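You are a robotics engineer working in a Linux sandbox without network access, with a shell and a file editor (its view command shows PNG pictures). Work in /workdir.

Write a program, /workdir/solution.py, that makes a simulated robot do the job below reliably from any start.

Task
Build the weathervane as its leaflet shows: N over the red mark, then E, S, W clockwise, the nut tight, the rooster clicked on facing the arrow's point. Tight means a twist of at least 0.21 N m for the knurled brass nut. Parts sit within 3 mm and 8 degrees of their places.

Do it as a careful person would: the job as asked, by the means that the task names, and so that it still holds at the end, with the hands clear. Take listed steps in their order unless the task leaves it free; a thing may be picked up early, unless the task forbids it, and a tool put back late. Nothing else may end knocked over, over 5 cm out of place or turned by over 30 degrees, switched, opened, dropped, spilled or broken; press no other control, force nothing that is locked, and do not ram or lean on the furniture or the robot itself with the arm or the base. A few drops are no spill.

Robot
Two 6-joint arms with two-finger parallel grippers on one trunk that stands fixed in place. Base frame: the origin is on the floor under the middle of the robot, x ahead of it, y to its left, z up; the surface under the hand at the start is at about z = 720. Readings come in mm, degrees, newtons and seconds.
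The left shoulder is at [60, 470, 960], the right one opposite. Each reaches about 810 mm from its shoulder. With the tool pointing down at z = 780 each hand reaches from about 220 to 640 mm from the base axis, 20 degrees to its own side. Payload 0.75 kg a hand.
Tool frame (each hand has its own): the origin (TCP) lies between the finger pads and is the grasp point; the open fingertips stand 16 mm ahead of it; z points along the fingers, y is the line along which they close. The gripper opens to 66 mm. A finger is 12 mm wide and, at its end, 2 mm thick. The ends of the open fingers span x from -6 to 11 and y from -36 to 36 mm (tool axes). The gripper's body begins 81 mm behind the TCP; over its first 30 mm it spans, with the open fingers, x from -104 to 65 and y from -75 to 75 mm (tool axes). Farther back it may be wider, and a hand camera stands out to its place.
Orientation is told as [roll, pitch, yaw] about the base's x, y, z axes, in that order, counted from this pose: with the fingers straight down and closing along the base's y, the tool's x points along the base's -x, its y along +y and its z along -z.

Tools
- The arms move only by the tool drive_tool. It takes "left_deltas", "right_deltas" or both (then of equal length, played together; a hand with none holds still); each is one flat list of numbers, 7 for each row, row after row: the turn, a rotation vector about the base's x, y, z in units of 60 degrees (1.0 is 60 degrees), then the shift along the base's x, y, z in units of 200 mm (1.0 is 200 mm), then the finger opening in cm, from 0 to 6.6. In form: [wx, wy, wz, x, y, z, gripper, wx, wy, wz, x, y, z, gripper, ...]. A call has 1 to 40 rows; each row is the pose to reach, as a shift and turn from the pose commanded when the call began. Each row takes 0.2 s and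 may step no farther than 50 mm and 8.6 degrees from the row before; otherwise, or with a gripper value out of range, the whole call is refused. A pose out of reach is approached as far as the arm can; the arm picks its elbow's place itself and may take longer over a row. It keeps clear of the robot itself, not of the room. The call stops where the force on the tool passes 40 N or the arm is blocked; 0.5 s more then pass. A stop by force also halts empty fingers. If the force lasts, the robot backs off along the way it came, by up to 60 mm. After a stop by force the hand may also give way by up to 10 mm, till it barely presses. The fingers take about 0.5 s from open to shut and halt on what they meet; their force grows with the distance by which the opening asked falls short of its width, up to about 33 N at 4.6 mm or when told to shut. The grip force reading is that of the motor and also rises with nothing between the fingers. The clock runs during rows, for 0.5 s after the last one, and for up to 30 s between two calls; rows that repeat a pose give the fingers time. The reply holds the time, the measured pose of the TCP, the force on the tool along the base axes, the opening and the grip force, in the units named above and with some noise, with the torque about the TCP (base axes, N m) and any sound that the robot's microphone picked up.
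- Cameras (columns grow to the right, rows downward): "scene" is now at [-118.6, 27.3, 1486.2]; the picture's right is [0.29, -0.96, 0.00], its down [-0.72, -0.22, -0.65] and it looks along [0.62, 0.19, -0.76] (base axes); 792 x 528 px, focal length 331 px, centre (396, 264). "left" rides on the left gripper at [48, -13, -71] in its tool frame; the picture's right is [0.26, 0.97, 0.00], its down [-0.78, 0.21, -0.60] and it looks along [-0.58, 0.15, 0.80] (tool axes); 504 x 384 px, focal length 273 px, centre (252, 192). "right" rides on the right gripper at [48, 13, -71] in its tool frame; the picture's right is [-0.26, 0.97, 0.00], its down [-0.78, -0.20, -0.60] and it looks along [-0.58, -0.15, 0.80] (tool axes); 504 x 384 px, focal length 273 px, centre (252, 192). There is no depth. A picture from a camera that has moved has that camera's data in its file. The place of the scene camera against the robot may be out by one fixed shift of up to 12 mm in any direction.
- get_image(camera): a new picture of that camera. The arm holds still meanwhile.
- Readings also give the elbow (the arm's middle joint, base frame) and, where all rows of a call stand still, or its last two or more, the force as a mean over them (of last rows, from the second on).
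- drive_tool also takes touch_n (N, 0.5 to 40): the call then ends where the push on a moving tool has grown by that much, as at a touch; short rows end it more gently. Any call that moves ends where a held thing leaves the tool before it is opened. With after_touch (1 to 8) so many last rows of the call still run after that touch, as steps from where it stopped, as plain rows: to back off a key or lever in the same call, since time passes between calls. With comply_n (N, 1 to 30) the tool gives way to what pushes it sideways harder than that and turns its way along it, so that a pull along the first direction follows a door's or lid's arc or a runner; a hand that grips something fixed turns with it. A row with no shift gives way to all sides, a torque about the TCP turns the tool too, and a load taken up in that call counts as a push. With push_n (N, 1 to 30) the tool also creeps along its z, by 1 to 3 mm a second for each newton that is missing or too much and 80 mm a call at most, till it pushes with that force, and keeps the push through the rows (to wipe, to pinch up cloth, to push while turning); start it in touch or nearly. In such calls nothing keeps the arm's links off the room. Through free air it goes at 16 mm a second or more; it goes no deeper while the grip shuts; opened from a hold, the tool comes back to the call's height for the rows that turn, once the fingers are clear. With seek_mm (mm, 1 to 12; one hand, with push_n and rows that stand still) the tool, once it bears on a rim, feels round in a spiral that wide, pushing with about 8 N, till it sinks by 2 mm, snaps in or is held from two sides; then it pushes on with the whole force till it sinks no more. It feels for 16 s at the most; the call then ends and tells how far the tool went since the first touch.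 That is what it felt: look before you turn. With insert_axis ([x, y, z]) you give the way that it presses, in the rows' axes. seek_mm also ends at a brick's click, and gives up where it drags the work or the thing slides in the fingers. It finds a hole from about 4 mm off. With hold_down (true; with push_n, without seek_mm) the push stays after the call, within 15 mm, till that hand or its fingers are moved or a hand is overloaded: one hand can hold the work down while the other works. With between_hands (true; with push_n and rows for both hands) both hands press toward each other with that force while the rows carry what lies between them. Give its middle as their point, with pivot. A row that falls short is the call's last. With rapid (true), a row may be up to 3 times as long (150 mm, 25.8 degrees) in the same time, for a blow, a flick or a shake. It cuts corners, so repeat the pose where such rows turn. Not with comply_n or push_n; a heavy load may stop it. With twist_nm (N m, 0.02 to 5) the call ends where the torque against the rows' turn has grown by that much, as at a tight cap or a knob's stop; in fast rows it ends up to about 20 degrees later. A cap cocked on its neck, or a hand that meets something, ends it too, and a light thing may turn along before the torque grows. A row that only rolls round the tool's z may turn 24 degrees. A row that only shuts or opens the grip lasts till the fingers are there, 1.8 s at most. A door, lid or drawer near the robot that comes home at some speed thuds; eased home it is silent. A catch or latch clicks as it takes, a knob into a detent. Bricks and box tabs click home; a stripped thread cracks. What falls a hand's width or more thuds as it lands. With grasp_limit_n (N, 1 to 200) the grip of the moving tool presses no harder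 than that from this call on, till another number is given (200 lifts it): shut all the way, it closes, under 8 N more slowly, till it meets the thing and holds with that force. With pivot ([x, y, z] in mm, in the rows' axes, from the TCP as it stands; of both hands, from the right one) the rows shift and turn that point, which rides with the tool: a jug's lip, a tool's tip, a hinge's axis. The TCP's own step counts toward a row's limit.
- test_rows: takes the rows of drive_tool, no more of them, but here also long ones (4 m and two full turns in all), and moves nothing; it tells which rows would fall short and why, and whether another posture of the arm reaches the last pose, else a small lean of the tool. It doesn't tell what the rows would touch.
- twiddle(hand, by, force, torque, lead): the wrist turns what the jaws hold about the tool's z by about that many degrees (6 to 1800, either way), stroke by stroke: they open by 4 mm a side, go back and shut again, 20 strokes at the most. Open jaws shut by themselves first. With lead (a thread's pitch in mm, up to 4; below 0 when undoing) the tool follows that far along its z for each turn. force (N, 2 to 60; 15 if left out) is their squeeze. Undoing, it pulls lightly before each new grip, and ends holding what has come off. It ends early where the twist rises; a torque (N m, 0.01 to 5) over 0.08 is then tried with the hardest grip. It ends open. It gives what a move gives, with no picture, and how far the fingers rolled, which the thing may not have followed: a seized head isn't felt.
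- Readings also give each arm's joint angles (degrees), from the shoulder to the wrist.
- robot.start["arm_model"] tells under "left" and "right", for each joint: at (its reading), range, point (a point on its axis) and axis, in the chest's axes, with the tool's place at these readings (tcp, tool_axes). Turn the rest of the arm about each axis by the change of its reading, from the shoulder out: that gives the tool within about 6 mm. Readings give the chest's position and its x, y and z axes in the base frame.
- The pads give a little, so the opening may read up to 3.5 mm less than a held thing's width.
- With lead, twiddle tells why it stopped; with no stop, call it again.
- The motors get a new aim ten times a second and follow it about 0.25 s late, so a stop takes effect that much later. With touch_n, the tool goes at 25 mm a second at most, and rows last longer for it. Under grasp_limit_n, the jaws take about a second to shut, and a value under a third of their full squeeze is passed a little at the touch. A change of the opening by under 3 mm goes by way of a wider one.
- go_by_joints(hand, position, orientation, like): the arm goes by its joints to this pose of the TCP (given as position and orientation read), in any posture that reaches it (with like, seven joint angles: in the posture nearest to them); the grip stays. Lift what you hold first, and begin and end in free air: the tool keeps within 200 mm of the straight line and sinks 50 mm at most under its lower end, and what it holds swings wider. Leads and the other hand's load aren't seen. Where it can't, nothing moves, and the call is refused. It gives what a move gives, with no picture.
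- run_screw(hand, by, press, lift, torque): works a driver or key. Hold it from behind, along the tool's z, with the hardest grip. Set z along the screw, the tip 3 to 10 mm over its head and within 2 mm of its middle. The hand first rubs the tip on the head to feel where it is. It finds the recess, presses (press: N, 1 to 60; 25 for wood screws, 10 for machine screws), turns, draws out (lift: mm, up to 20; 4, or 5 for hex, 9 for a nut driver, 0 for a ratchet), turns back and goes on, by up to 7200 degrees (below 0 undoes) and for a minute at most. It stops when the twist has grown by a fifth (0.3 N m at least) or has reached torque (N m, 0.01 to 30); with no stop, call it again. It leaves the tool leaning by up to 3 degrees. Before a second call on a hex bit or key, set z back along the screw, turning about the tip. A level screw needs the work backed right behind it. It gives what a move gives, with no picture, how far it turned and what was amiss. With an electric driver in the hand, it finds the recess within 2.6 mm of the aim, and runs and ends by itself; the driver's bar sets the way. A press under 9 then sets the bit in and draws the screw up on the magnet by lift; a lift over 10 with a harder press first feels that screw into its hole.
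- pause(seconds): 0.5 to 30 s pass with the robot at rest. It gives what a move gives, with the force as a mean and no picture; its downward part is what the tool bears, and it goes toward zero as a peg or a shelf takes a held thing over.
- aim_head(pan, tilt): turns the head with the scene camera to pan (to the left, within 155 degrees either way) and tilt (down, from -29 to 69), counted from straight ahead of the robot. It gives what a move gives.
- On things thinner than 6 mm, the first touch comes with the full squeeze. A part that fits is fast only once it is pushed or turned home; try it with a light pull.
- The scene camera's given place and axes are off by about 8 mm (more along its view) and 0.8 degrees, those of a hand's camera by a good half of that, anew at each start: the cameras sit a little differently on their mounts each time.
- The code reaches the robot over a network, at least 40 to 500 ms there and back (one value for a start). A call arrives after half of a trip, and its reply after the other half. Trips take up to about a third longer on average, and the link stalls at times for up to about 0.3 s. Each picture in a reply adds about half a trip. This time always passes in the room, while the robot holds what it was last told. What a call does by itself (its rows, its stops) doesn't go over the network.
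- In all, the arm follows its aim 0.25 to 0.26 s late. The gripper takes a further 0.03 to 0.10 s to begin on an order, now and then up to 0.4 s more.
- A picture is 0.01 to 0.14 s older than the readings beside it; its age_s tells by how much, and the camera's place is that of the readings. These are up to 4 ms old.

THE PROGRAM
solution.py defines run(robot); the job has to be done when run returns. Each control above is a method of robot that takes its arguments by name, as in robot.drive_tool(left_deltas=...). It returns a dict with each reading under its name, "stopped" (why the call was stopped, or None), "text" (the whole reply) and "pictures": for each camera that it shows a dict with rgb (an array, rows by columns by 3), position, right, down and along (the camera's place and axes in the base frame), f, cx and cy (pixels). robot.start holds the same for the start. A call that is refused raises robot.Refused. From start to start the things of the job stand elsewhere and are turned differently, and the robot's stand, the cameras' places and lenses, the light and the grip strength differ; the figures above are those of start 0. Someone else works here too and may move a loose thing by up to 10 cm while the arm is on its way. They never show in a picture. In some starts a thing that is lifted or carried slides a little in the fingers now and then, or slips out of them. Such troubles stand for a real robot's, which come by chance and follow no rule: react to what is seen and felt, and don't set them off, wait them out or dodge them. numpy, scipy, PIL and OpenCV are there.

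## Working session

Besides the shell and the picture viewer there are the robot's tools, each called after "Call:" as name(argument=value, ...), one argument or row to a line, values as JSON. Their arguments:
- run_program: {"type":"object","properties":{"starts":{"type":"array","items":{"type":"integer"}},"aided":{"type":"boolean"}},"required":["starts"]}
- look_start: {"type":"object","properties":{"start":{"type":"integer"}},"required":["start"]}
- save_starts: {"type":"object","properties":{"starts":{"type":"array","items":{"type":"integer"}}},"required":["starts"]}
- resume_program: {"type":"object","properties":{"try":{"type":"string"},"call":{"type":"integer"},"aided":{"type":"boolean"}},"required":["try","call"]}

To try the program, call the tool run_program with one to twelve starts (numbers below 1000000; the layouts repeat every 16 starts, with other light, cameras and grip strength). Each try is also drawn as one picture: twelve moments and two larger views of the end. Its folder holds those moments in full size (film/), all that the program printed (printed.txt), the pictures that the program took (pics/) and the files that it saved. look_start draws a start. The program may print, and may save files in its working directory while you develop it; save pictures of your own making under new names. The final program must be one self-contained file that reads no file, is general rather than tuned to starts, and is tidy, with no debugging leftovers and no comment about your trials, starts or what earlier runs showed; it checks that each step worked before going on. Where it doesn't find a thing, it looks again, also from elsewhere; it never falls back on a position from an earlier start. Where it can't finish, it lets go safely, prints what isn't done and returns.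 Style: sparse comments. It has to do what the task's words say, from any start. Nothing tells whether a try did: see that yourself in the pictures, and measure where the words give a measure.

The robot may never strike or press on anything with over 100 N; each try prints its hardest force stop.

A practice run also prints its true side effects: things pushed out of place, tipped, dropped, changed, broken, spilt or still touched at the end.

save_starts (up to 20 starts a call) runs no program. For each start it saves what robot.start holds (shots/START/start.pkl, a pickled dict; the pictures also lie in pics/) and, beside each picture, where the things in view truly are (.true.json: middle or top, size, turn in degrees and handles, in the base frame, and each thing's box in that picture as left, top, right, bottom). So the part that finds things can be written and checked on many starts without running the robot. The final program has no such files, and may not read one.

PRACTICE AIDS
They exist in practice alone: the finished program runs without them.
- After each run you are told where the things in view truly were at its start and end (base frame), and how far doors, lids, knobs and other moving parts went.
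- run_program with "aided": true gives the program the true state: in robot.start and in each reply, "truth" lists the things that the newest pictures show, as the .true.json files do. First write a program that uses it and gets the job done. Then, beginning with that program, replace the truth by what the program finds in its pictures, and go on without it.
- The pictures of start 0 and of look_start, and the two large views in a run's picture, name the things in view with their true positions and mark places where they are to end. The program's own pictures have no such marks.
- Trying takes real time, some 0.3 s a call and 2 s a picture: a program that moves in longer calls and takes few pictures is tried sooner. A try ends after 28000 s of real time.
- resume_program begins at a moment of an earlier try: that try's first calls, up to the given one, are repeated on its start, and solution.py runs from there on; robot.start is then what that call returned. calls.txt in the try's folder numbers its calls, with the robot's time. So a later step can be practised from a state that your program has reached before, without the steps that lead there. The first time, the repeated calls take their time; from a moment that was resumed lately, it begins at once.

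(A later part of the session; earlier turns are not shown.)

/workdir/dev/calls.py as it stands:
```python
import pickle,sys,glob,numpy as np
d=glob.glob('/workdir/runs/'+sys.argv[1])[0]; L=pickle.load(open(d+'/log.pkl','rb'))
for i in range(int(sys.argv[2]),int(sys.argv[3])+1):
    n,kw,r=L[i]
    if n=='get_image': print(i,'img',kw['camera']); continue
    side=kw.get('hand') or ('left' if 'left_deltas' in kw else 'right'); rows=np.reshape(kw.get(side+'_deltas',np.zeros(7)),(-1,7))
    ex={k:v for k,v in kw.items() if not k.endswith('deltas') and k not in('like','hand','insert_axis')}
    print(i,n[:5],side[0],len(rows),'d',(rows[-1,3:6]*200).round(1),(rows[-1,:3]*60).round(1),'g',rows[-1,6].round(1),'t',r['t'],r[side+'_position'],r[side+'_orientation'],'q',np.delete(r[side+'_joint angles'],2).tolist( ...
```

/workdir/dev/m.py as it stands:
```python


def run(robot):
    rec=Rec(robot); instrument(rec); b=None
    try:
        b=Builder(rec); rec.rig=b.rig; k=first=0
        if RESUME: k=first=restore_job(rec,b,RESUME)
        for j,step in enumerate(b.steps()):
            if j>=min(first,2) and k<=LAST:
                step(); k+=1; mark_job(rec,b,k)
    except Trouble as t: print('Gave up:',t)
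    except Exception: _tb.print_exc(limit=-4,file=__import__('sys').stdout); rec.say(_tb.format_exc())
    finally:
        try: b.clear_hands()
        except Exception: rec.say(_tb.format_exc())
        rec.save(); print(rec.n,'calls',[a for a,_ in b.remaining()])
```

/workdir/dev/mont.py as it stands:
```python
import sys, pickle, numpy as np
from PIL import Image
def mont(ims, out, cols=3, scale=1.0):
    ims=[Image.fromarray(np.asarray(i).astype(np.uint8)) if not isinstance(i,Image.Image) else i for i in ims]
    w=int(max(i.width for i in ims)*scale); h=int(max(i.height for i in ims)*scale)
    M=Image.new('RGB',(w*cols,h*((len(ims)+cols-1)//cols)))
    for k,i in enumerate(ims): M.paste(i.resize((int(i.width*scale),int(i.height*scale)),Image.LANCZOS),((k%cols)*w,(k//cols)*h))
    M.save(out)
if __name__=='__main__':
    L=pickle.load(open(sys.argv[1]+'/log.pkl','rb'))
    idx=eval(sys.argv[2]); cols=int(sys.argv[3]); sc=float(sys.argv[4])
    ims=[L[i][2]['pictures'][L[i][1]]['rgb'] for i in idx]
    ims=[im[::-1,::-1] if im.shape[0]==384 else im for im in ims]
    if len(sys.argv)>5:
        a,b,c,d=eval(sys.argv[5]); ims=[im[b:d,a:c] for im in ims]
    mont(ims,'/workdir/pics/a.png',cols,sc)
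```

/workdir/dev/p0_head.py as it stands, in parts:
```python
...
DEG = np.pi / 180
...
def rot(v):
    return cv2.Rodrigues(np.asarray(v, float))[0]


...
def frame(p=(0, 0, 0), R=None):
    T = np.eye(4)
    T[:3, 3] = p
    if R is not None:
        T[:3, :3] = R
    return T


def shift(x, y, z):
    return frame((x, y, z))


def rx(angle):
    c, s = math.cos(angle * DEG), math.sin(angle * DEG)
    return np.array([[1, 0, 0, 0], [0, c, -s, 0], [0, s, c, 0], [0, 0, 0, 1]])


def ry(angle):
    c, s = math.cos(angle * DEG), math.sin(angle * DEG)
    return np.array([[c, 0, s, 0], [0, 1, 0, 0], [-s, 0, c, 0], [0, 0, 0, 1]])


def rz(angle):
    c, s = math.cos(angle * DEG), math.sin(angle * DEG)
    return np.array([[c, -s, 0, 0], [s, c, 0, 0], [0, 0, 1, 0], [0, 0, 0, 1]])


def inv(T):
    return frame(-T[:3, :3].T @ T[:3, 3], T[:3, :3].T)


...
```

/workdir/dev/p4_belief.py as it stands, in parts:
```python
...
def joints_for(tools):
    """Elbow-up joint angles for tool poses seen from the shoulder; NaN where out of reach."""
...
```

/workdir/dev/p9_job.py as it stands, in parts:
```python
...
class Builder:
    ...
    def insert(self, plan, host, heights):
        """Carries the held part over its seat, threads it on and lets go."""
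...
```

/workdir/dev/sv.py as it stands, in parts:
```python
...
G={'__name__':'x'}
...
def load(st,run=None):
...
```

```bash
cd /workdir; for s in 0 2 4 7; do echo "== $s"; grep -E "stroke|wring" runs/019_start$s/trace.txt | cut -c1-190 | sed -E 's/ base true//; s/ tilt 0 z.*//; s/ [0-9]+r\]/]/' | awk '/wring/{printf "%s ", $NF; next} {print}' | head -14; done; python3 - <<'E'
import pickle,numpy as np
for st in range(8):
    L=pickle.load(open('/workdir/runs/019_start%d/log.pkl'%st,'rb'))
    for i,(n,kw,r) in enumerate(L):
        t=r.get('text','')
        if 'reach' in t or 'left the tool' in t:
            side='left' if 'left_deltas' in kw else 'right'
            print(st,i,side,len(kw.get(side+'_deltas',[]))//7,np.delete(r[side+'_joint angles'],2).tolist(),r[side+'_position'],[l[:210] for l in t.split('\n') if 'reach' in l or 'left the' in l])
E
```

```text
== 0
[325 890s]  stroke 273 [-59.9  42.4  51.8   4.4  82.3 139.2] 24.8 [0.34, 0.09, 0.07] False T(-1 -1 175 y-163 l1) [356.0, 7.0, 832.0] yaw -149.0
[333 915s]  stroke 273 [-60.1  42.   52.4   4.8  81.5 138.9] 24.8 [0.46, 0.32, 0.08] False T(0 0 174 y-70 l0) [356.0, 7.0, 831.0] yaw -149.0
[344 945s]  stroke 273 [-59.9  42.5  52.6   4.3  80.9 139.3] 25.0 [0.17, 0.38, 0.12] False T(0 0 174 y20 l0) [357.0, 6.0, 831.0] yaw -149.0
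[355 975s]  stroke 273 [-60.1  42.1  52.6   4.3  81.6 138.9] 25.0 [-0.41, -0.29, 0.04] False T(0 0 173 y110 l0) [356.0, 6.0, 832.0] yaw -149.0
[366 1006s]  stroke 273 [-60.   42.4  52.7   4.2  81.4 139.2] 25.0 [-0.03, 0.13, 0.08] False T(0 0 172 y-161 l0) [356.0, 6.0, 831.0] yaw -149.0
[377 1035s]  stroke 273 [-59.9  41.9  52.6   4.   81.7 139.3] 25.3 [-0.22, -0.11, 0.04] False T(0 0 172 y-70 l0) [356.0, 7.0, 832.0] yaw -149.0
[388 1065s]  stroke 273 [-60.   42.3  53.7   4.3  80.3 139.4] 24.7 [-0.55, -0.23, 0.0] False T(0 0 171 y19 l0) [356.0, 7.0, 831.0] yaw -149.0
[396 1090s]  stroke 273 [-60.1  42.1  53.    4.7  81.1 138.9] 24.7 [-0.47, -0.49, 0.06] False T(0 0 170 y110 l0) [356.0, 7.0, 832.0] yaw -149.0
0.23] 0.33] 0.25] 0.36] 0.32] 0.46] [414 1123s]  stroke 46 [-60.1  42.3  52.9   4.3  81.2 -87.9] 25.1 [-0.02, 0.18, 0.46] True T(0 0 170 y69 l0) [356.0, 7.0, 831.0] yaw -149.0
== 2
[362 1048s]  stroke 272 [-47.   25.8  80.5  -3.1  74.  136.2] 25.2 [0.05, 0.08, 0.09] False T(0 0 175 y-176 l0) [376.0, 120.0, 831.0] yaw -30.0
[373 1083s]  stroke 272 [-47.4  24.7  81.3  -2.9  73.9 135.8] 25.2 [0.14, 0.32, 0.09] False T(0 0 174 y-82 l0) [371.0, 120.0, 831.0] yaw -34.0
[383 1113s]  stroke 272 [-47.4  25.2  81.3  -2.9  73.6 136. ] 25.1 [0.15, 0.23, 0.07] False T(0 0 174 y9 l0) [371.0, 120.0, 831.0] yaw -34.0
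[394 1145s]  stroke 272 [-47.4  25.   81.1  -3.   74.5 136. ] 25.2 [0.09, 0.16, 0.1] False T(1 1 173 y103 l0) [370.0, 121.0, 831.0] yaw -39.0
[405 1180s]  stroke 272 [-47.4  25.7  81.1  -2.7  74.1 135.9] 25.1 [0.4, 0.15, 0.05] False T(0 0 172 y-166 l0) [371.0, 121.0, 831.0] yaw -39.0
[414 1207s]  stroke 272 [-47.5  25.5  80.8  -2.6  74.6 135.2] 24.6 [-0.08, -0.2, 0.05] False T(0 0 172 y-76 l0) [370.0, 121.0, 832.0] yaw -39.0
[425 1241s]  stroke 272 [-47.4  25.9  81.1  -2.7  73.6 135.5] 25.0 [0.26, -0.04, 0.08] False T(0 0 171 y15 l0) [371.0, 120.0, 831.0] yaw -39.0
[436 1278s]  stroke 272 [-47.5  25.   81.5  -3.   73.9 136.2] 25.2 [0.19, 0.26, 0.1] False T(0 0 170 y104 l0) [370.0, 120.0, 832.0] yaw -39.0
0.35] 0.31] 0.34] 0.31] 0.32] 0.24] 0.23] 0.27] 0.34] 0.4] [456 1318s]  stroke 75 [-47.7  24.8  82.5  -3.6  72.7 -61.4] 25.8 [0.01, -0.12, 0.4] True T(0 0 170 y50 l0) [371.0, 120.0, 831.0] yaw -39.0
== 4
[328 948s]  stroke 280 [-37.2  31.8  71.3  -0.4  77.5 135.5] 26.4 [0.08, 0.28, 0.06] False T(0 0 175 y-49 l0) [458.0, 167.0, 831.0] yaw -45.0
[340 982s]  stroke 280 [-37.2  31.1  70.9   0.1  77.9 135.5] 24.8 [0.19, 0.23, 0.04] False T(0 0 174 y30 l0) [457.0, 167.0, 832.0] yaw -45.0
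[349 1009s]  stroke 280 [-37.   31.2  72.   -0.5  76.4 136.2] 25.2 [-0.24, -0.17, 0.11] False T(0 0 173 y117 l0) [457.0, 167.0, 831.0] yaw -45.0
[361 1041s]  stroke 280 [-37.3  30.9  71.7   0.1  76.9 135.8] 24.9 [0.36, 0.2, 0.01] False T(0 0 173 y-153 l0) [457.0, 167.0, 832.0] yaw -45.0
[373 1073s]  stroke 280 [-37.2  31.3  72.5  -0.1  75.4 135.6] 24.9 [0.29, 0.29, 0.02] False T(0 0 172 y-62 l0) [457.0, 166.0, 831.0] yaw -46.0
[385 1109s]  stroke 280 [-37.2  30.8  71.9  -0.2  76.7 135.7] 25.2 [-0.19, -0.14, 0.1] False T(-1 -1 171 y28 l0) [457.0, 166.0, 832.0] yaw -46.0
[394 1136s]  stroke 280 [-37.2  31.1  72.4  -0.4  76.  135.7] 25.1 [0.29, 0.22, 0.07] False T(0 0 170 y119 l0) [457.0, 166.0, 831.0] yaw -46.0
0.32] 0.32] 0.43] [409 1174s]  stroke 284 [-37.3  30.8  72.1  -0.3  76.4 140.4] 25.0 [0.21, 0.18, 0.43] True T(0 0 170 y-154 l0) [457.0, 166.0, 831.0] yaw -46.0
== 7
[336 976s]  stroke 273 [-58.4  41.2  53.4  -1.   86.  135. ] 25.2 [0.08, 0.0, 0.06] False T(0 0 175 y-31 l0) [339.0, 9.0, 832.0] yaw -105.0
[347 1007s]  stroke 273 [-58.7  40.6  54.2  -0.9  85.7 135.5] 24.8 [-0.47, -0.29, 0.06] False T(-1 -0 175 y65 l0) [337.0, 8.0, 832.0] yaw -106.0
[358 1038s]  stroke 273 [-58.7  41.   54.9  -0.8  84.8 135.3] 24.7 [-0.38, -0.27, 0.07] False T(0 0 174 y157 l0) [337.0, 8.0, 831.0] yaw -106.0
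[369 1069s]  stroke 273 [-58.8  40.2  54.9  -1.1  85.3 135.6] 24.7 [-0.19, -0.25, 0.07] False T(-0 1 173 y-112 l0) [334.0, 8.0, 832.0] yaw -108.0
[376 1097s]  stroke 273 [-59.   39.9  56.3  -1.2  83.7 134.6] 24.8 [-0.49, -0.1, 0.07] False T(0 0 172 y-20 l0) [334.0, 7.0, 831.0] yaw -108.0
[385 1125s]  stroke 273 [-59.   40.   56.2  -1.2  83.9 135.6] 24.9 [-0.36, -0.06, 0.08] False T(0 0 171 y70 l0) [334.0, 7.0, 831.0] yaw -109.0
[395 1154s]  stroke 273 [-59.1  40.3  55.8  -0.9  84.  135.7] 24.9 [0.37, 0.11, 0.04] False T(0 0 171 y160 l0) [334.0, 7.0, 831.0] yaw -109.0
[403 1179s]  stroke 273 [-58.6  40.1  55.9  -1.   84.4 135.4] 24.9 [0.36, 0.1, 0.04] False T(0 0 170 y-104 l0) [338.0, 10.0, 832.0] yaw -115.0
0.3] 0.41] [415 1205s]  stroke 54 [-58.9  39.8  56.3  -0.8  84.  -83.3] 24.9 [-0.23, 0.08, 0.41] True T(0 0 170 y-152 l0) [338.0, 11.0, 831.0] yaw -115.0
1 149 right 36 [34.0, 48.7, 50.2, 4.9, 73.2, -42.7] [539.0, -127.5, 869.3] ['stopped in row 8 (right hand): the held thing left the tool; the commanded pose is now the measured one']
1 667 right 28 [53.2, 45.3, 13.9, 19.7, 77.7, 142.0] [392.2, 85.0, 1146.3] ['right hand out of reach, approached as far as the arm can: row 19 (row 19: the arm is stretched; short by 12.0 mm and 1.0 degrees)']
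1 672 right 7 [53.4, 45.1, 12.7, 19.3, 78.1, 142.4] [390.5, 83.5, 1154.5] ['right hand out of reach, approached as far as the arm can: row 1 (row 1: the arm is stretched; short by 26.0 mm and 2.0 degrees)']
2 585 right 26 [69.2, 45.0, 13.5, -11.9, 73.0, 19.8] [329.8, 130.9, 1158.0] ['right hand out of reach, approached as far as the arm can: row 17 (row 17: the arm is stretched; short by 31.0 mm and 2.0 degrees)']
2 590 right 7 [69.3, 44.8, 13.8, -12.0, 73.0, 20.2] [329.1, 130.5, 1158.3] ['right hand out of reach, approached as far as the arm can: row 1 (row 1: the arm is stretched; short by 32.0 mm and 2.0 degrees)']
3 141 left 14 [44.5, -21.7, 147.2, -8.7, 68.1, -23.9] [181.8, 389.7, 894.2] ["left hand out of reach, approached as far as the arm can: row 13 (row 13: the arm would meet the robot's body; short by 14.0 mm and 4.0 degrees)"]
3 192 left 21 [50.1, 65.8, 14.3, 9.2, 108.4, 55.8] [398.7, 18.3, 885.1] ['left hand out of reach, approached as far as the arm can: row 1 (row 1: the arm is stretched; short by 12.0 mm and 1.0 degrees)']
3 194 left 27 [50.1, 65.9, 13.3, 9.1, 109.0, 55.9] [399.3, 18.4, 889.1] ['left hand out of reach, approached as far as the arm can: row 1 (row 1: the arm is stretched; short by 44.0 mm and 3.0 degrees)']
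3 196 left 27 [50.1, 66.2, 12.5, 9.1, 109.3, 56.0] [399.5, 18.3, 889.5] ['left hand out of reach, approached as far as the arm can: row 1 (row 1: the arm is stretched; short by 45.0 mm and 3.0 degrees)']
3 198 left 27 [50.1, 66.3, 12.5, 9.1, 109.3, 56.0] [399.5, 18.3, 889.1] ['left hand out of reach, approached as far as the arm can: row 1 (row 1: the arm is stretched; short by 46.0 mm and 3.0 degrees)']
3 200 left 27 [50.1, 67.3, 12.7, 9.2, 109.2, 56.2] [398.5, 19.2, 878.2] ['left hand out of reach, approached as far as the arm can: row 1 (row 1: the arm is stretched; short by 45.0 mm and 3.0 degrees)']
3 203 left 28 [50.1, 66.6, 16.7, 9.1, 107.1, 56.1] [396.6, 20.3, 865.2] ['left hand out of reach, approached as far as the arm can: row 1 (row 1: the arm is stretched; short by 46.0 mm and 3.0 degrees)']
3 206 left 28 [50.1, 66.2, 17.5, 9.1, 106.5, 56.0] [396.5, 20.1, 865.0] ['left hand out of reach, approached as far as the arm can: row 1 (row 1: the arm is stretched; short by 47.0 mm and 3.0 degrees)']
3 209 left 28 [50.2, 65.9, 14.6, 9.3, 108.1, 56.2] [397.6, 17.4, 882.4] ['left hand out of reach, approached as far as the arm can: row 1 (row 1: the arm is stretched; short by 48.0 mm and 3.0 degrees)']
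3 210 left 27 [50.2, 66.3, 13.7, 9.4, 108.5, 56.3] [397.8, 17.2, 882.9] ['left hand out of reach, approached as far as the arm can: row 1 (row 1: the arm is stretched; short by 46.0 mm and 3.0 degrees)']
3 214 left 27 [50.2, 67.5, 13.9, 9.4, 108.4, 56.5] [396.3, 18.2, 870.3] ['left hand out of reach, approached as far as the arm can: row 1 (row 1: the arm is stretched; short by 48.0 mm and 3.0 degrees)']
3 216 left 28 [50.2, 67.7, 14.3, 9.4, 108.1, 56.6] [395.9, 18.5, 866.8] ['left hand out of reach, approached as far as the arm can: row 1 (row 1: the arm is stretched; short by 46.0 mm and 3.0 degrees)']
3 218 left 28 [50.2, 67.7, 14.3, 9.4, 108.0, 56.6] [396.1, 18.2, 866.7] ['left hand out of reach, approached as far as the arm can: row 1 (row 1: the arm is stretched; short by 49.0 mm and 3.0 degrees)']
3 220 left 28 [50.3, 67.8, 14.8, 9.4, 107.6, 56.6] [395.4, 18.0, 862.7] ['left hand out of reach, approached as far as the arm can: row 1 (row 1: the arm is stretched; short by 46.0 mm and 3.0 degrees)']
3 222 left 28 [50.3, 67.8, 16.0, 9.5, 107.0, 56.5] [394.4, 18.4, 857.7] ['left hand out of reach, approached as far as the arm can: row 1 (row 1: the arm is stretched; short by 46.0 mm and 3.0 degrees)']
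3 226 left 28 [50.3, 67.4, 14.6, 9.6, 107.8, 56.4] [395.0, 16.8, 867.9] ['left hand out of reach, approached as far as the arm can: row 1 (row 1: the arm is stretched; short by 47.0 mm and 3.0 degrees)']
3 229 left 28 [50.3, 66.7, 15.0, 9.6, 107.3, 56.5] [395.9, 15.6, 872.1] ['left hand out of reach, approached as far as the arm can: row 1 (row 1: the arm is stretched; short by 45.0 mm and 3.0 degrees)']
3 230 left 28 [50.4, 67.2, 13.9, 9.6, 108.1, 56.6] [395.2, 15.7, 872.8] ['left hand out of reach, approached as far as the arm can: row 1 (row 1: the arm is stretched; short by 46.0 mm and 3.0 degrees)']
3 232 left 28 [50.4, 67.8, 15.8, 9.6, 107.0, 56.7] [393.0, 17.1, 857.9] ['left hand out of reach, approached as far as the arm can: row 1 (row 1: the arm is stretched; short by 45.0 mm and 3.0 degrees)']
3 234 left 28 [50.5, 67.7, 15.7, 9.6, 106.9, 56.7] [393.2, 16.4, 859.1] ['left hand out of reach, approached as far as the arm can: row 1 (row 1: the arm is stretched; short by 48.0 mm and 3.0 degrees)']
3 236 left 28 [50.5, 67.8, 15.8, 9.6, 106.8, 56.7] [392.5, 16.0, 857.8] ['left hand out of reach, approached as far as the arm can: row 1 (row 1: the arm is stretched; short by 47.0 mm and 3.0 degrees)']
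3 238 left 28 [50.5, 68.2, 14.3, 10.0, 107.8, 56.9] [391.9, 15.1, 861.5] ['left hand out of reach, approached as far as the arm can: row 1 (row 1: the arm is stretched; short by 48.0 mm and 3.0 degrees)']
3 240 left 28 [50.6, 67.8, 18.0, 9.9, 105.6, 56.7] [390.4, 16.4, 847.8] ['left hand out of reach, approached as far as the arm can: row 1 (row 1: the arm is stretched; short by 47.0 mm and 3.0 degrees)']
3 242 left 29 [50.6, 68.0, 17.1, 9.9, 105.9, 56.7] [391.0, 15.6, 849.6] ['left hand out of reach, approached as far as the arm can: row 1 (row 1: joint 2 at its end (1 is at the shoulder); short by 43.0 mm and 3.0 degrees)']
3 245 left 29 [50.6, 67.9, 16.3, 10.2, 106.4, 56.8] [390.6, 14.2, 854.9] ['left hand out of reach, approached as far as the arm can: row 1 (row 1: joint 2 at its end (1 is at the shoulder); short by 44.0 mm and 3.0 degrees)']
3 248 left 29 [50.6, 67.8, 16.3, 10.2, 106.2, 56.8] [390.9, 13.8, 855.5] ['left hand out of reach, approached as far as the arm can: row 1 (row 1: joint 2 at its end (1 is at the shoulder); short by 43.0 mm and 3.0 degrees)']
3 251 left 29 [50.6, 67.7, 16.8, 10.2, 105.9, 56.8] [390.7, 14.0, 853.8] ['left hand out of reach, approached as far as the arm can: row 1 (row 1: joint 2 at its end (1 is at the shoulder); short by 42.0 mm and 3.0 degrees)']
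3 252 left 29 [50.6, 67.4, 18.7, 10.2, 104.9, 56.7] [389.8, 14.7, 848.2] ['left hand out of reach, approached as far as the arm can: row 1 (row 1: the arm is stretched; short by 43.0 mm and 3.0 degrees)']
3 256 left 29 [50.7, 67.4, 17.9, 10.2, 105.1, 56.7] [390.0, 13.0, 851.3] ['left hand out of reach, approached as far as the arm can: row 1 (row 1: joint 2 at its end (1 is at the shoulder); short by 43.0 mm and 3.0 degrees)']
3 258 left 29 [50.7, 67.0, 19.1, 10.2, 104.5, 56.7] [389.5, 13.5, 850.1] ['left hand out of reach, approached as far as the arm can: row 1 (row 1: the arm is stretched; short by 44.0 mm and 3.0 degrees)']
3 260 left 29 [50.7, 67.5, 16.8, 10.3, 105.6, 56.8] [390.3, 11.7, 856.1] ['left hand out of reach, approached as far as the arm can: row 1 (row 1: joint 2 at its end (1 is at the shoulder); short by 42.0 mm and 3.0 degrees)']
3 262 left 29 [50.7, 67.5, 16.4, 10.4, 105.9, 56.9] [390.3, 11.5, 858.1] ['left hand out of reach, approached as far as the arm can: row 1 (row 1: joint 2 at its end (1 is at the shoulder); short by 40.0 mm and 3.0 degrees)']
3 264 left 29 [50.7, 67.5, 16.4, 10.4, 105.9, 56.9] [390.2, 11.5, 858.1] ['left hand out of reach, approached as far as the arm can: row 1 (row 1: joint 2 at its end (1 is at the shoulder); short by 42.0 mm and 3.0 degrees)']
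3 266 left 29 [50.8, 67.8, 15.8, 10.4, 106.0, 57.0] [390.5, 10.4, 858.4] ['left hand out of reach, approached as far as the arm can: row 1 (row 1: joint 2 at its end (1 is at the shoulder); short by 42.0 mm and 3.0 degrees)']
3 269 left 29 [50.8, 67.8, 16.9, 10.4, 105.4, 57.0] [389.1, 11.3, 852.3] ['left hand out of reach, approached as far as the arm can: row 1 (row 1: joint 2 at its end (1 is at the shoulder); short by 43.0 mm and 3.0 degrees)']
3 270 left 29 [50.8, 67.8, 17.0, 10.4, 105.3, 57.0] [389.0, 10.9, 852.1] ['left hand out of reach, approached as far as the arm can: row 1 (row 1: joint 2 at its end (1 is at the shoulder); short by 44.0 mm and 3.0 degrees)']
3 272 left 29 [50.9, 67.8, 17.0, 10.4, 105.3, 57.0] [388.7, 10.7, 851.7] ['left hand out of reach, approached as far as the arm can: row 1 (row 1: joint 2 at its end (1 is at the shoulder); short by 42.0 mm and 3.0 degrees)']
3 274 left 29 [50.9, 67.9, 16.2, 11.0, 105.6, 57.1] [388.0, 8.6, 855.0] ['left hand out of reach, approached as far as the arm can: row 1 (row 1: joint 2 at its end (1 is at the shoulder); short by 44.0 mm and 3.0 degrees)']
3 276 left 29 [50.9, 68.7, 14.5, 11.0, 106.2, 57.1] [388.5, 8.0, 855.0] ['left hand out of reach, approached as far as the arm can: row 1 (row 1: joint 2 at its end (1 is at the shoulder); short by 44.0 mm and 3.0 degrees)']
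3 278 left 29 [50.9, 69.7, 13.0, 11.1, 107.0, 57.4] [388.5, 8.1, 852.6] ['left hand out of reach, approached as far as the arm can: row 1 (row 1: joint 2 at its end (1 is at the shoulder); short by 43.0 mm and 3.0 degrees)']
3 280 left 29 [50.9, 70.0, 12.6, 11.1, 107.1, 57.4] [388.6, 7.9, 852.2] ['left hand out of reach, approached as far as the arm can: row 1 (row 1: joint 2 at its end (1 is at the shoulder); short by 43.0 mm and 3.0 degrees)']
3 282 left 29 [50.9, 70.1, 12.6, 11.1, 107.1, 57.5] [388.0, 7.5, 851.8] ['left hand out of reach, approached as far as the arm can: row 1 (row 1: joint 2 at its end (1 is at the shoulder); short by 43.0 mm and 3.0 degrees)']
3 285 left 30 [51.0, 70.1, 12.5, 11.1, 106.9, 57.5] [388.0, 6.7, 851.2] ['left hand out of reach, approached as far as the arm can: row 1 (row 1: joint 2 at its end (1 is at the shoulder); short by 43.0 mm and 3.0 degrees)']
3 288 left 30 [51.0, 70.5, 12.1, 11.4, 106.9, 57.5] [387.3, 5.9, 849.4] ['left hand out of reach, approached as far as the arm can: row 1 (row 1: joint 2 at its end (1 is at the shoulder); short by 44.0 mm and 3.0 degrees)']
3 291 left 30 [51.0, 70.6, 12.0, 11.4, 106.9, 57.5] [387.2, 5.6, 849.0] ['left hand out of reach, approached as far as the arm can: row 1 (row 1: joint 2 at its end (1 is at the shoulder); short by 42.0 mm and 3.0 degrees)']
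3 292 left 30 [51.1, 70.6, 11.9, 11.4, 106.9, 57.6] [386.9, 5.3, 848.7] ['left hand out of reach, approached as far as the arm can: row 1 (row 1: joint 2 at its end (1 is at the shoulder); short by 43.0 mm and 3.0 degrees)']
3 296 left 30 [51.1, 70.9, 11.6, 11.4, 106.9, 57.6] [386.7, 4.9, 847.6] ['left hand out of reach, approached as far as the arm can: row 1 (row 1: joint 2 at its end (1 is at the shoulder); short by 45.0 mm and 3.0 degrees)']
3 298 left 30 [51.1, 71.0, 11.5, 11.4, 107.0, 57.6] [386.6, 4.9, 847.5] ['left hand out of reach, approached as far as the arm can: row 1 (row 1: joint 2 at its end (1 is at the shoulder); short by 44.0 mm and 3.0 degrees)']
3 300 left 30 [51.1, 71.1, 11.4, 11.8, 106.8, 58.0] [386.1, 3.2, 847.3] ['left hand out of reach, approached as far as the arm can: row 1 (row 1: joint 2 at its end (1 is at the shoulder); short by 44.0 mm and 3.0 degrees)']
3 302 left 30 [51.1, 71.0, 11.6, 11.8, 106.7, 58.0] [386.0, 3.2, 846.8] ['left hand out of reach, approached as far as the arm can: row 1 (row 1: joint 2 at its end (1 is at the shoulder); short by 44.0 mm and 3.0 degrees)']
3 304 left 30 [51.1, 71.1, 11.6, 11.8, 106.6, 58.0] [386.0, 3.3, 846.3] ['left hand out of reach, approached as far as the arm can: row 1 (row 1: joint 2 at its end (1 is at the shoulder); short by 44.0 mm and 3.0 degrees)']
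3 306 left 30 [51.2, 71.2, 11.7, 11.8, 106.4, 58.0] [385.4, 2.7, 844.1] ['left hand out of reach, approached as far as the arm can: row 1 (row 1: joint 2 at its end (1 is at the shoulder); short by 44.0 mm and 3.0 degrees)']
3 309 left 30 [51.2, 71.3, 11.6, 12.1, 106.3, 58.1] [385.1, 1.9, 843.5] ['left hand out of reach, approached as far as the arm can: row 1 (row 1: joint 2 at its end (1 is at the shoulder); short by 45.0 mm and 3.0 degrees)']
4 452 left 11 [26.1, -13.9, 141.4, 6.1, 82.0, 11.3] [164.3, 395.6, 910.1] ["left hand out of reach, approached as far as the arm can: row 10 (row 10: the arm would meet the robot's body; short by 5.0 mm and 1.0 degrees)"]
```

```bash
cd /workdir; python3 dev/calls.py 019_start2 574 590 | cut -c1-260; echo; python3 dev/calls.py 019_start1 660 667 | cut -c1-260; grep -E "^\[5[5-9][0-9] " runs/019_start2/trace.txt | cut -c1-200
```

```text
574 drive r 5 d [ 1.4 -1.4  8.1] [-0.1 -0.4 -0.6] g 3.7 t 1570.1 [505.9, -52.2, 809.1] [-2.3, -33.6, 46.3] q [43.4, 43.1, 79.8, -1.8, 23.5, -0.8] F [-5.2, -4.1, -0.6] 37.0  
575 drive r 5 d [ 0.  -0.3 -2.9] [-0.2  0.  -0.1] g 3.7 t 1571.9 [506.4, -52.1, 809.5] [-2.3, -33.7, 46.2] q [43.3, 43.1, 79.7, -1.8, 23.5, -0.8] F [-7.1, -5.9, 1.9] 37.0  
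576 drive r 5 d [-0.6  0.3 -3. ] [-0.1  0.1  0.1] g 3.7 t 1573.7 [508.2, -51.4, 810.5] [-2.4, -34.3, 46.2] q [43.3, 43.1, 79.7, -1.8, 22.8, -0.8] F [1.7, 1.3, 2.3] 37.0  
577 drive r 7 d [  5.8   6.1 -23.2] [0.4 0.4 0.6] g 3.7 t 1575.8 [513.2, -46.4, 787.1] [-1.7, -33.9, 46.4] q [43.0, 47.1, 76.9, 0.6, 22.1, -3.4] F [-14.4, -12.5, 4.5] 37.0  
578 drive r 5 d [-2.8  3.3 -1.1] [ 0.  -0.2  0.3] g 3.7 t 1577.6 [512.3, -44.7, 786.6] [-1.8, -34.0, 46.3] q [43.2, 47.3, 76.8, -0.1, 21.9, -2.5] F [-8.9, -10.8, 5.5] 37.0  
579 drive r 5 d [ 1.6 -1.4 -1.3] [-0.  -0.1 -0.3] g 3.7 t 1579.4 [513.3, -43.9, 787.0] [-1.8, -34.4, 46.4] q [43.3, 47.3, 76.8, -0.2, 21.5, -2.5] F [0.4, 1.1, 3.5] 37.0  
580 drive r 5 d [ 1.2 -1.7 -1.2] [-0.1  0.1 -0.1] g 3.7 t 1581.2 [514.3, -44.4, 786.8] [-1.9, -34.5, 46.5] q [43.1, 47.3, 76.8, 0.1, 21.3, -3.0] F [-2.2, -0.4, 4.2] 37.0  
581 drive r 5 d [-2.4  0.1 -2.1] [-0.4  0.4  0.2] g 3.7 t 1583.0 [514.3, -45.3, 786.0] [-2.1, -34.4, 46.5] q [43.1, 47.3, 76.8, -0.4, 21.4, -2.5] F [-4.4, -4.5, 3.9] 37.0  
582 drive r 2 d [0. 0. 0.] [0. 0. 0.] g 0.0 t 1584.3 [513.8, -44.9, 785.8] [-1.8, -34.4, 46.3] q [43.1, 47.4, 76.8, 0.1, 21.4, -2.8] F [-2.1, -2.4, 5.1] 22.9  
583 drive r 7 d [ 5.9  4.9 65.5] [ 2.1 -2.1 -0.4] g 0.0 t 1586.6 [514.2, -45.0, 819.9] [-1.7, -34.3, 45.7] q [43.2, 43.7, 76.5, -0.7, 25.5, -1.5] F [-0.9, -2.0, -9.2] 22.9  
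584 img right
585 drive r 26 d [-204.6  205.3  124.1] [-0.2  2.9  4.3] g 0.0 t 1592.0 [329.8, 130.9, 1158.0] [7.8, -49.4, 44.1] q [69.2, 45.0, 13.5, -11.9, 73.0, 19.8] F [0.0, -0.3, 2.3] 22.9  
586 img right
587 drive l 19 d [ -13.1 -135.5 -247.2] [-56.5  48.2 -64.3] g 6.6 t 1597.5 [309.4, 240.3, 906.3] [-76.5, -2.3, -57.3] q [16.7, 35.5, 100.8, 50.4, 105.3, -59.2] F [0.5, -1.3, 3.9] 65.8  
588 img left
589 img right
590 drive r 7 d [ -7.1 -14.1 108.2] [5.8 0.3 1.4] g 0.0 t 1599.7 [329.1, 130.5, 1158.3] [7.9, -49.3, 43.8] q [69.3, 44.8, 13.8, -12.0, 73.0, 20.2] F [-1.1, -6.8, -3.5] 22.9  

660 drive r 5 d [-0.4 -0.5 -0.8] [-0.9  0.2 -0.4] g 1.8 t 1654.7 [385.7, -195.7, 774.7] [-1.3, 34.0, -90.5] q [26.3, 29.9, 116.6, 62.6, 35.0, 62.9] F [-9.3, -4.7, 4.8] 17.7  
661 drive r 5 d [-0.4  0.4  0.2] [-0.1  0.2  0.2] g 1.8 t 1656.3 [386.0, -195.5, 774.8] [-1.2, 34.0, -90.4] q [26.3, 29.9, 116.5, 62.6, 35.0, 62.9] F [-7.9, -4.3, 4.4] 17.7  
662 drive r 5 d [-1.   1.2  0.9] [0.3 0.2 0.4] g 1.8 t 1657.9 [384.8, -194.6, 774.9] [-1.4, 34.0, -90.3] q [26.5, 30.0, 116.4, 62.4, 35.1, 63.3] F [-6.8, -4.1, 3.3] 17.7  
663 drive r 5 d [ 2.5 -1.5  0.2] [-0.  -0.3 -0.3] g 1.8 t 1659.6 [385.9, -194.3, 775.4] [-1.3, 33.9, -90.1] q [26.4, 30.0, 116.2, 61.9, 35.3, 63.5] F [-11.0, -2.7, 3.8] 17.7  
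664 drive r 2 d [0. 0. 0.] [0. 0. 0.] g 0.0 t 1660.8 [386.2, -194.2, 775.5] [-1.3, 34.0, -90.1] q [26.4, 30.0, 116.1, 62.0, 35.3, 63.5] F [-7.0, -3.0, 4.6] 4.2  
665 drive r 7 d [ 1.6  1.6 46.9] [ 0.7 -1.1  0. ] g 0.0 t 1662.8 [385.1, -195.1, 809.5] [-1.7, 34.0, -90.6] q [26.3, 24.6, 116.3, 56.0, 38.2, 71.2] F [1.8, 2.7, -9.1] 3.7  
666 img right
667 drive r 28 d [ 10.1 306.  135.7] [-1.7 -0.2  0.5] g 0.0 t 1668.0 [392.2, 85.0, 1146.3] [15.2, 45.1, -79.0] q [53.2, 45.3, 13.9, 19.7, 77.7, 142.0] F [-5.1, -6.8, -3.0] 3.7  
[552 1516s 3036r]   see (-67.7 -3.0 34.5 y-179.7 l1.1) R.cro:48 R.S:57 L.cro:78 L.S:65 (-67.1 -2.9 35.3 y-179.8 l1.9) T(1 -68 34 y-89 l3)
[555 1519s 3042r]   see (-66.6 0.3 25.7 y-179.9 l0.1) R.cro:51 R.S:60 L.cro:79 L.S:64 (-66.4 0.1 25.7 y-179.7 l0.3) T(-1 -67 24 y-89 l1)
[561 1542s 3096r] !! drive_tool ['the left tool went since the first touch: [-2.1, -2.5, -10.8]', 'stopped in row 2 (left hand): it sank and bears again, or is held from two sides; the commanded pose 
[562 1543s 3099r]   pressed (4,) {'seek_mm': 3} moved [ -2.2  -2.4 -10.6]
[563 1544s 3104r]  thread True [-2.1 -1.3  1.2 -0.6 -0.  -0.3] [10.5, -15.4, 0.2] T(-0 -65 4 y-89 l1)
[568 1549s 3117r]   see (-64.3 1.1 5.2 y179.9 l0.6) R.cro:50 R.S:57 L.cro:72 L.S:65 (-64.6 -0.1 5.5 y179.8 l1.6) T(1 -66 4 y-90 l0)
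[568 1549s 3117r] mounted S [1.5 1.5 1.6] T(1 66 138 y89 l0)
[568 1549s 3117r] == step 12 cpu 416
[582 1584s 3152r] took E R35 w24 x0(6.0) open 22.9 R.E:60 R.arr:- err [-1.1 -0.5 -1.6]
[584 1587s 3156r]  lifted R.E:67 in hand [ 0.1 -0.9 -1.3  0.9  0.1  0.8] 22.9
[586 1592s 3165r]   see (3.4 -49.9 238.5 y91.1 l15.4) R.cro:- R.E:75 (3.5 -49.8 237.7 y90.6 l15.8) T(39 8 238 y-178 l16)
[589 1598s 3174r]   see (2.5 -50.4 230.5 y90.6 l15.2) L.cro:57 L.E:- R.cro:- R.E:78 (2.6 -50.4 231.1 y90.9 l15.7) T(40 6 231 y-178 l16)
[594 1603s 3183r]   see (4.9 -55.4 181.2 y90.9 l12.8) L.cro:56 L.E:- R.cro:- R.E:75 (4.5 -55.7 181.3 y90.9 l13.3) T(47 8 181 y-178 l13)
```

```bash
cd /workdir; cat > dev/b2.py <<'E'
import sys; sys.path.insert(0,'/workdir/dev')
from sv import *
globals().update({k:v for k,v in G.items() if not k.startswith('__')})
for st,c,rs in ((2,585,range(10,22)),(1,667,range(14,23))):
  L=pickle.load(open('/workdir/runs/019_start%d/log.pkl'%st,'rb')); side='right'
  aim=None
  for i,(n,kw,r) in enumerate(L[:c+1]):
    if n=='go_by_joints' and kw['hand']==side:
        ro,pi,ya=kw['orientation']; aim=shift(*kw['position'])@rz(ya)@ry(pi)@rx(ro)@ry(180)
    if side+'_deltas' in kw:
        rows=np.reshape(kw[side+'_deltas'],(-1,7)); P=[frame(aim[:3,3]+200*w[3:6],rot(w[:3]*60*DEG)@aim[:3,:3]) for w in rows]; aim=P[-1]
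  for k in rs: print(st,k+1,P[k][:3,3],joints_for(inv(shift(60,-470,960))@P[k]))
E
python3 dev/b2.py
```

```text
2 11 [ 433.3   73.6 1054. ] [57.2 36.  48.1 -6.9 52.8 11.2]
2 12 [ 414.5   88.  1074.1] [59.5 36.1 44.7 -8.  54.7 13.4]
2 13 [ 394.8  100.7 1094.1] [61.9 36.2 41.3 -9.1 56.6 15.5]
2 14 [ 374.2  111.8 1114. ] [ 64.2  36.4  38.  -10.1  58.5  17.7]
2 15 [ 353.   121.1 1133.6] [ 66.6  36.5  34.6 -11.2  60.4  19.9]
2 16 [ 331.2  128.6 1153. ] [ 68.9  36.7  31.2 -12.3  62.3  22. ]
2 17 [ 308.9  134.3 1172.1] [ 71.3  36.9  27.8 -13.4  64.2  24.2]
2 18 [ 308.9  134.3 1172.1] [ 71.3  36.9  27.8 -13.4  64.2  24.2]
2 19 [ 311.7  142.5 1143.3] [ 71.3  39.4  27.8 -13.4  64.2  24.2]
2 20 [ 314.1  149.4 1114.2] [ 71.3  41.9  27.8 -13.4  64.2  24.2]
2 21 [ 316.   155.2 1084.7] [ 71.3  44.4  27.8 -13.4  64.2  24.2]
2 22 [ 317.6  159.7 1054.9] [ 71.3  46.9  27.8 -13.5  64.2  24.3]
1 15 [ 425.3   44.9 1084.6] [ 47.2  34.5  45.1  27.   65.1 126.6]
1 16 [ 417.    57.8 1104.2] [ 48.9  35.9  39.3  25.2  66.9 130.4]
1 17 [ 407.3   69.2 1123.6] [ 50.6  37.3  33.6  23.4  68.7 134.1]
1 18 [ 396.5   78.9 1142.6] [ 52.3  38.7  27.8  21.6  70.5 137.9]
1 19 [ 384.6   87.  1161.2] [ 54.   40.1  22.   19.8  72.3 141.7]
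1 20 [ 384.6   87.  1161.2] [ 54.   40.1  22.   19.8  72.3 141.7]
1 21 [ 389.4   93.6 1132.7] [ 54.   42.6  22.   19.8  72.3 141.7]
1 22 [ 393.5   99.3 1103.9] [ 54.   45.2  22.   19.8  72.3 141.7]
1 23 [ 396.8  103.9 1074.7] [ 54.   47.7  22.   19.8  72.3 141.7]
```

```bash
cd /workdir; for s in 0 1 2 3 4 5 6 7; do echo "== $s"; grep RAISE runs/019_start$s/trace.txt | head -7 | cut -c1-150; done
```

```text
== 0
[169 541s 1635r] RAISE the large ball isn't where it was L.lar:1 L.cro:- L.nut:73
[510 1310s 2785r] RAISE the N doesn't sit right 
[579 1540s 3233r] RAISE no way to bring the N within reach 
[607 1628s 3323r] RAISE no way to bring the N within reach 
[634 1710s 3410r] RAISE no way to bring the N within reach 
[661 1792s 3485r] RAISE no way to bring the N within reach 
[688 1873s 3565r] RAISE no way to bring the N within reach 
== 1
[83 363s 1298r] RAISE the fingers didn't get the cross L.cro:72 L.roo:-
[150 532s 1661r] RAISE the arrow slipped out of the right hand 
[710 1760s 3569r] RAISE the E has shifted too far in the fingers 
[712 1771s 3593r] RAISE the right arm has no clear way 
[760 2006s 4110r] RAISE no way to bring the E within reach 
[789 2118s 4228r] RAISE no way to bring the E within reach 
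[818 2198s 4320r] RAISE no way to bring the E within reach 
== 2
[775 2176s 4269r] RAISE the S doesn't sit right 
[811 2281s 4423r] RAISE no way to bring the N within reach 
[877 2635s 5144r] RAISE the fingers didn't get the N R.N:65
[920 2755s 5284r] RAISE the fingers didn't get the N R.N:65
[979 3126s 6463r] RAISE the rooster is nowhere to be seen 
[1038 3478s 7529r] RAISE the rooster is nowhere to be seen 
== 3
[114 415s 1227r] RAISE the roof isn't where it was L.cup:89 L.roo:7
[187 787s 2467r] RAISE the fingers didn't get the cupola L.cup:91 L.roo:85
[228 860s 2558r] RAISE the fingers didn't get the cupola L.cup:77 L.roo:-
[268 918s 2644r] RAISE the fingers didn't get the cupola L.cup:77 L.roo:-
[308 982s 2737r] RAISE the fingers didn't get the cupola L.cup:72 L.roo:-
== 4
[285 829s 2409r] RAISE the nut doesn't sit right 
[425 1205s 2935r] RAISE the fingers didn't get the N L.N:65 L.E:- L.S:52 L.W:67 L.arr:- L.roo:-
== 5
[549 1307s 2887r] RAISE the arrow doesn't sit right 
== 6
[231 768s 2427r] RAISE no way to bring the small ball within reach 
[303 957s 2658r] RAISE no way to bring the nut within reach 
[363 1202s 3051r] RAISE the nut is nowhere to be seen 
[414 1368s 3311r] RAISE no way to bring the nut within reach R.W:- L.W:- R.W:- R.W:67 R.W:62 R.W:- R.W:- R.W:70 R.W:65 R.W:64 R.W:64 R.W:70 R.W:69 R.W
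[443 1437s 3388r] RAISE no way to bring the nut within reach 
[472 1508s 3462r] RAISE no way to bring the nut within reach 
== 7
[126 496s 1486r] RAISE the roof isn't where it was L.roo:6 L.lar:-
[451 1267s 2681r] RAISE the W doesn't sit right 
[513 1628s 3484r] RAISE the W is nowhere to be seen 
[656 2020s 4140r] RAISE no way to bring the W within reach 
[721 2389s 5051r] RAISE the S is nowhere to be seen 
[758 2482s 5182r] RAISE no way to bring the W within reach 
[790 2585s 5288r] RAISE no way to bring the W within reach 
```

```bash
cd /workdir; python3 dev/calls.py 019_start1 72 83 | cut -c1-200; python3 dev/calls.py 019_start4 414 425 | cut -c1-200;  python3 dev/calls.py 019_start1 146 150 | cut -c1-200; grep -E "^\[1[45][0-9] " runs/019_start1/trace.txt | cut -c1-200; cat dev/rp.py | head -0
```

```text
72 img right
73 drive r 15 d [  58.  -227.3  350.4] [  9.3 -20.  -15.1] g 6.6 t 346.1 [327.1, -374.4, 1149.0] [7.2, -19.2, -1.1] q [19.6, -25.5, 100.1, 0.2, 85.0, 19.4] F [0.4, 1.2, -8.1] 66.1  
74 drive l 15 d [  39.4 -200.5 -355.9] [ 19.9   7.8 -88.4] g 3.7 t 349.8 [362.8, 174.2, 799.3] [-0.1, -2.6, -88.7] q [43.4, 27.8, 103.7, 2.6, 46.8, -47.1] F [0.0, 0.9, 5.3] 37.0  
75 img left
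76 drive l 5 d [  4.1   3.6 -30.2] [ 0.2 -0.5  0.1] g 3.7 t 352.2 [365.4, 176.2, 768.3] [0.2, -2.4, -89.0] q [43.1, 31.8, 104.1, 2.4, 42.3, -47.7] F [0.4, -2.2, 5.8] 37.0  
77 drive l 4 d [ -2.   -2.6 -13.3] [-0.1 -0.1  0.1] g 3.7 t 353.7 [365.7, 176.2, 754.4] [0.6, -2.7, -89.0] q [43.1, 33.6, 104.5, 2.4, 39.7, -47.7] F [4.5, -2.6, 5.6] 37.0  
78 drive l 5 d [-0.7 -0.6 -0.3] [-0.1  0.   0.1] g 3.7 t 355.3 [365.0, 176.1, 753.9] [0.5, -2.7, -89.1] q [43.2, 33.6, 104.5, 2.4, 39.7, -47.7] F [1.3, 0.0, 4.3] 37.0  
79 drive l 5 d [-0.1 -0.2 -0.2] [-0.1  0.   0.2] g 3.7 t 356.9 [364.7, 176.4, 753.1] [0.4, -2.6, -89.1] q [43.2, 33.7, 104.6, 2.4, 39.7, -47.7] F [-0.4, 1.9, 5.3] 37.0  
80 drive l 5 d [ 0.  -0.3 -0.3] [-0.1 -0.   0.2] g 3.7 t 358.6 [364.6, 175.7, 752.2] [0.7, -2.8, -88.6] q [43.3, 33.7, 104.8, 2.4, 39.1, -47.2] F [3.6, -2.1, 4.9] 37.0  
81 drive l 5 d [ 0.1  1.8 -0.4] [ 0.3  0.1 -0.4] g 3.7 t 360.2 [364.2, 176.4, 751.9] [0.6, -2.7, -89.0] q [43.3, 33.7, 104.8, 2.4, 39.2, -47.6] F [-1.9, 1.2, 3.2] 37.0  
82 drive l 2 d [0. 0. 0.] [0. 0. 0.] g 3.7 t 361.4 [364.0, 176.6, 751.7] [0.5, -2.7, -89.0] q [43.3, 33.8, 104.8, 2.4, 39.2, -47.6] F [-0.5, 0.7, 3.5] 37.0  
83 drive l 5 d [ 8.2 -6.3 65.6] [-2.1 -2.1 -0.1] g 3.7 t 363.0 [365.0, 176.0, 796.9] [0.7, -2.6, -89.1] q [43.3, 27.9, 104.2, 1.9, 45.7, -47.2] F [-0.8, 1.8, -9.2] 37.0  
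414 img left
415 drive r 30 d [  -1.4 -512.1  277.6] [ -1.4  28.5 -28. ] g 6.6 t 1186.7 [325.8, -373.0, 1148.4] [7.1, -19.0, -1.1] q [20.0, -25.4, 100.1, 0.0, 85.2, 19.9] F [10.5, 6.0, 8.0] 66.0  
416 drive l 18 d [-131.8 -191.3 -146.8] [-1.7  4.4 89.6] g 1.8 t 1191.2 [324.4, -21.3, 820.4] [0.1, 0.0, -88.2] q [61.7, 50.6, 55.6, -0.1, 73.7, -26.5] F [-9.8, 18.9, 2.7] 18.4  
417 img left
418 drive l 6 d [ -0.3   4.  -35.7] [0.5 0.4 0.4] g 1.8 t 1194.0 [323.8, -20.7, 788.7] [0.1, -0.2, -88.0] q [61.7, 52.9, 57.6, 0.0, 69.3, -26.4] F [0.5, -1.9, 5.0] 18.4  
419 drive l 5 d [  0.9   0.6 -15. ] [ 0.2 -0.1 -0. ] g 1.8 t 1195.7 [324.9, -20.3, 774.0] [0.1, -0.3, -87.9] q [61.6, 54.3, 57.8, 0.0, 67.6, -26.4] F [1.5, -1.7, 5.3] 18.4  
420 drive l 5 d [-1.9  0.1 -0.6] [ 0.2  0.1 -0.2] g 1.8 t 1197.4 [323.6, -17.5, 770.2] [-0.3, 0.5, -87.9] q [61.6, 54.6, 57.9, 0.0, 68.0, -26.4] F [-4.3, 11.4, 3.8] 18.4  
421 drive l 5 d [-0.6 -1.5 -1.1] [-0.2 -0.2 -0.1] g 1.8 t 1199.1 [322.7, -19.4, 769.8] [0.1, 0.2, -87.9] q [61.8, 54.7, 57.9, -0.2, 67.6, -26.1] F [-1.5, 3.8, 4.0] 18.4  
422 drive l 5 d [ 1.8  1.  -0.2] [ 0.  -0.1 -0.1] g 1.8 t 1200.8 [322.7, -19.4, 769.5] [0.1, 0.2, -87.9] q [61.8, 54.7, 57.9, -0.2, 67.6, -26.1] F [-1.9, 4.2, 3.6] 18.4  
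423 drive l 5 d [ 1.   0.5 -0.1] [ 0. -0.  0.] g 1.8 t 1202.5 [323.1, -19.2, 769.2] [0.1, 0.2, -87.9] q [61.8, 54.7, 58.0, -0.2, 67.5, -26.1] F [0.1, -0.2, 4.5] 18.4  
424 drive l 2 d [0. 0. 0.] [0. 0. 0.] g 1.8 t 1203.6 [323.2, -19.0, 769.0] [0.1, 0.2, -87.9] q [61.8, 54.7, 58.0, -0.2, 67.5, -26.1] F [-0.6, -0.5, 3.3] 18.4  
425 drive l 5 d [ 0.8 -5.9 68.5] [-2.  -1.  -0.1] g 1.8 t 1205.3 [322.9, -18.9, 810.7] [0.1, 0.1, -88.4] q [61.8, 50.8, 57.2, -0.2, 72.1, -26.6] F [0.8, 0.2, -9.0] 18.4  
146 drive r 2 d [0. 0. 0.] [0. 0. 0.] g 0.0 t 526.1 [524.5, -125.1, 760.2] [1.7, -5.4, 90.3] q [34.7, 60.0, 49.3, 5.8, 69.2, -57.7] F [-22.8, -14.9, 3.8] 4.2  
147 drive r 7 d [ 3.2  2.  50.9] [ 1.  -1.3 -0.5] g 0.0 t 528.1 [523.2, -126.7, 784.9] [2.2, -5.1, 90.3] q [34.7, 57.7, 49.0, 5.7, 72.3, -57.5] F [5.8, 4.6, -8.2] 4.1  
148 img right
149 drive r 36 d [ -12.1 -118.   -26.5] [ -2.2  -4.1 179.5] g 0.0 t 531.4 [539.0, -127.5, 869.3] [-1.8, -9.1, 75.7] q [34.0, 48.7, 50.2, 4.9, 73.2, -42.7] F [-18.4, -10.9, -1.8] 0.0  ['stopped in row 
150 go_by r 1 d [0. 0. 0.] [0. 0. 0.] g 0.0 t 532.2 [538.9, -127.6, 871.0] [-1.7, -9.0, 75.9] q [34.0, 48.7, 49.9, 4.8, 73.6, -42.8] F [-17.1, -11.2, -4.8] 0.0 {'position': [542.2016785048925, -125.20
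[146 526s 1647r] took arrow R5 w5 x-25(2.9) open 4.2 R.arr:71 R.E:- R.W:- R.roo:- err [-0.1  0.1 -1. ]
[148 528s 1654r]  lifted R.arr:73 in hand [-0.2  0.1  0.3  1.  -0.4  0.3] 4.1
[149 531s 1660r] !! drive_tool ['stopped in row 8 (right hand): the held thing left the tool; the commanded pose is now the measured one']
[150 532s 1661r] RAISE the arrow slipped out of the right hand 
[150 532s 1661r] TROUBLE None  [None, None]
[152 536s 1671r]  base (487.7 15.2 729.2 y-89.4 l0.1) (487.7 15.2 729.2 y-89.4 l0.1) base true [488.0, 11.0, 831.0] yaw -90.0 tilt 0 z [729.0, 934.0]
```

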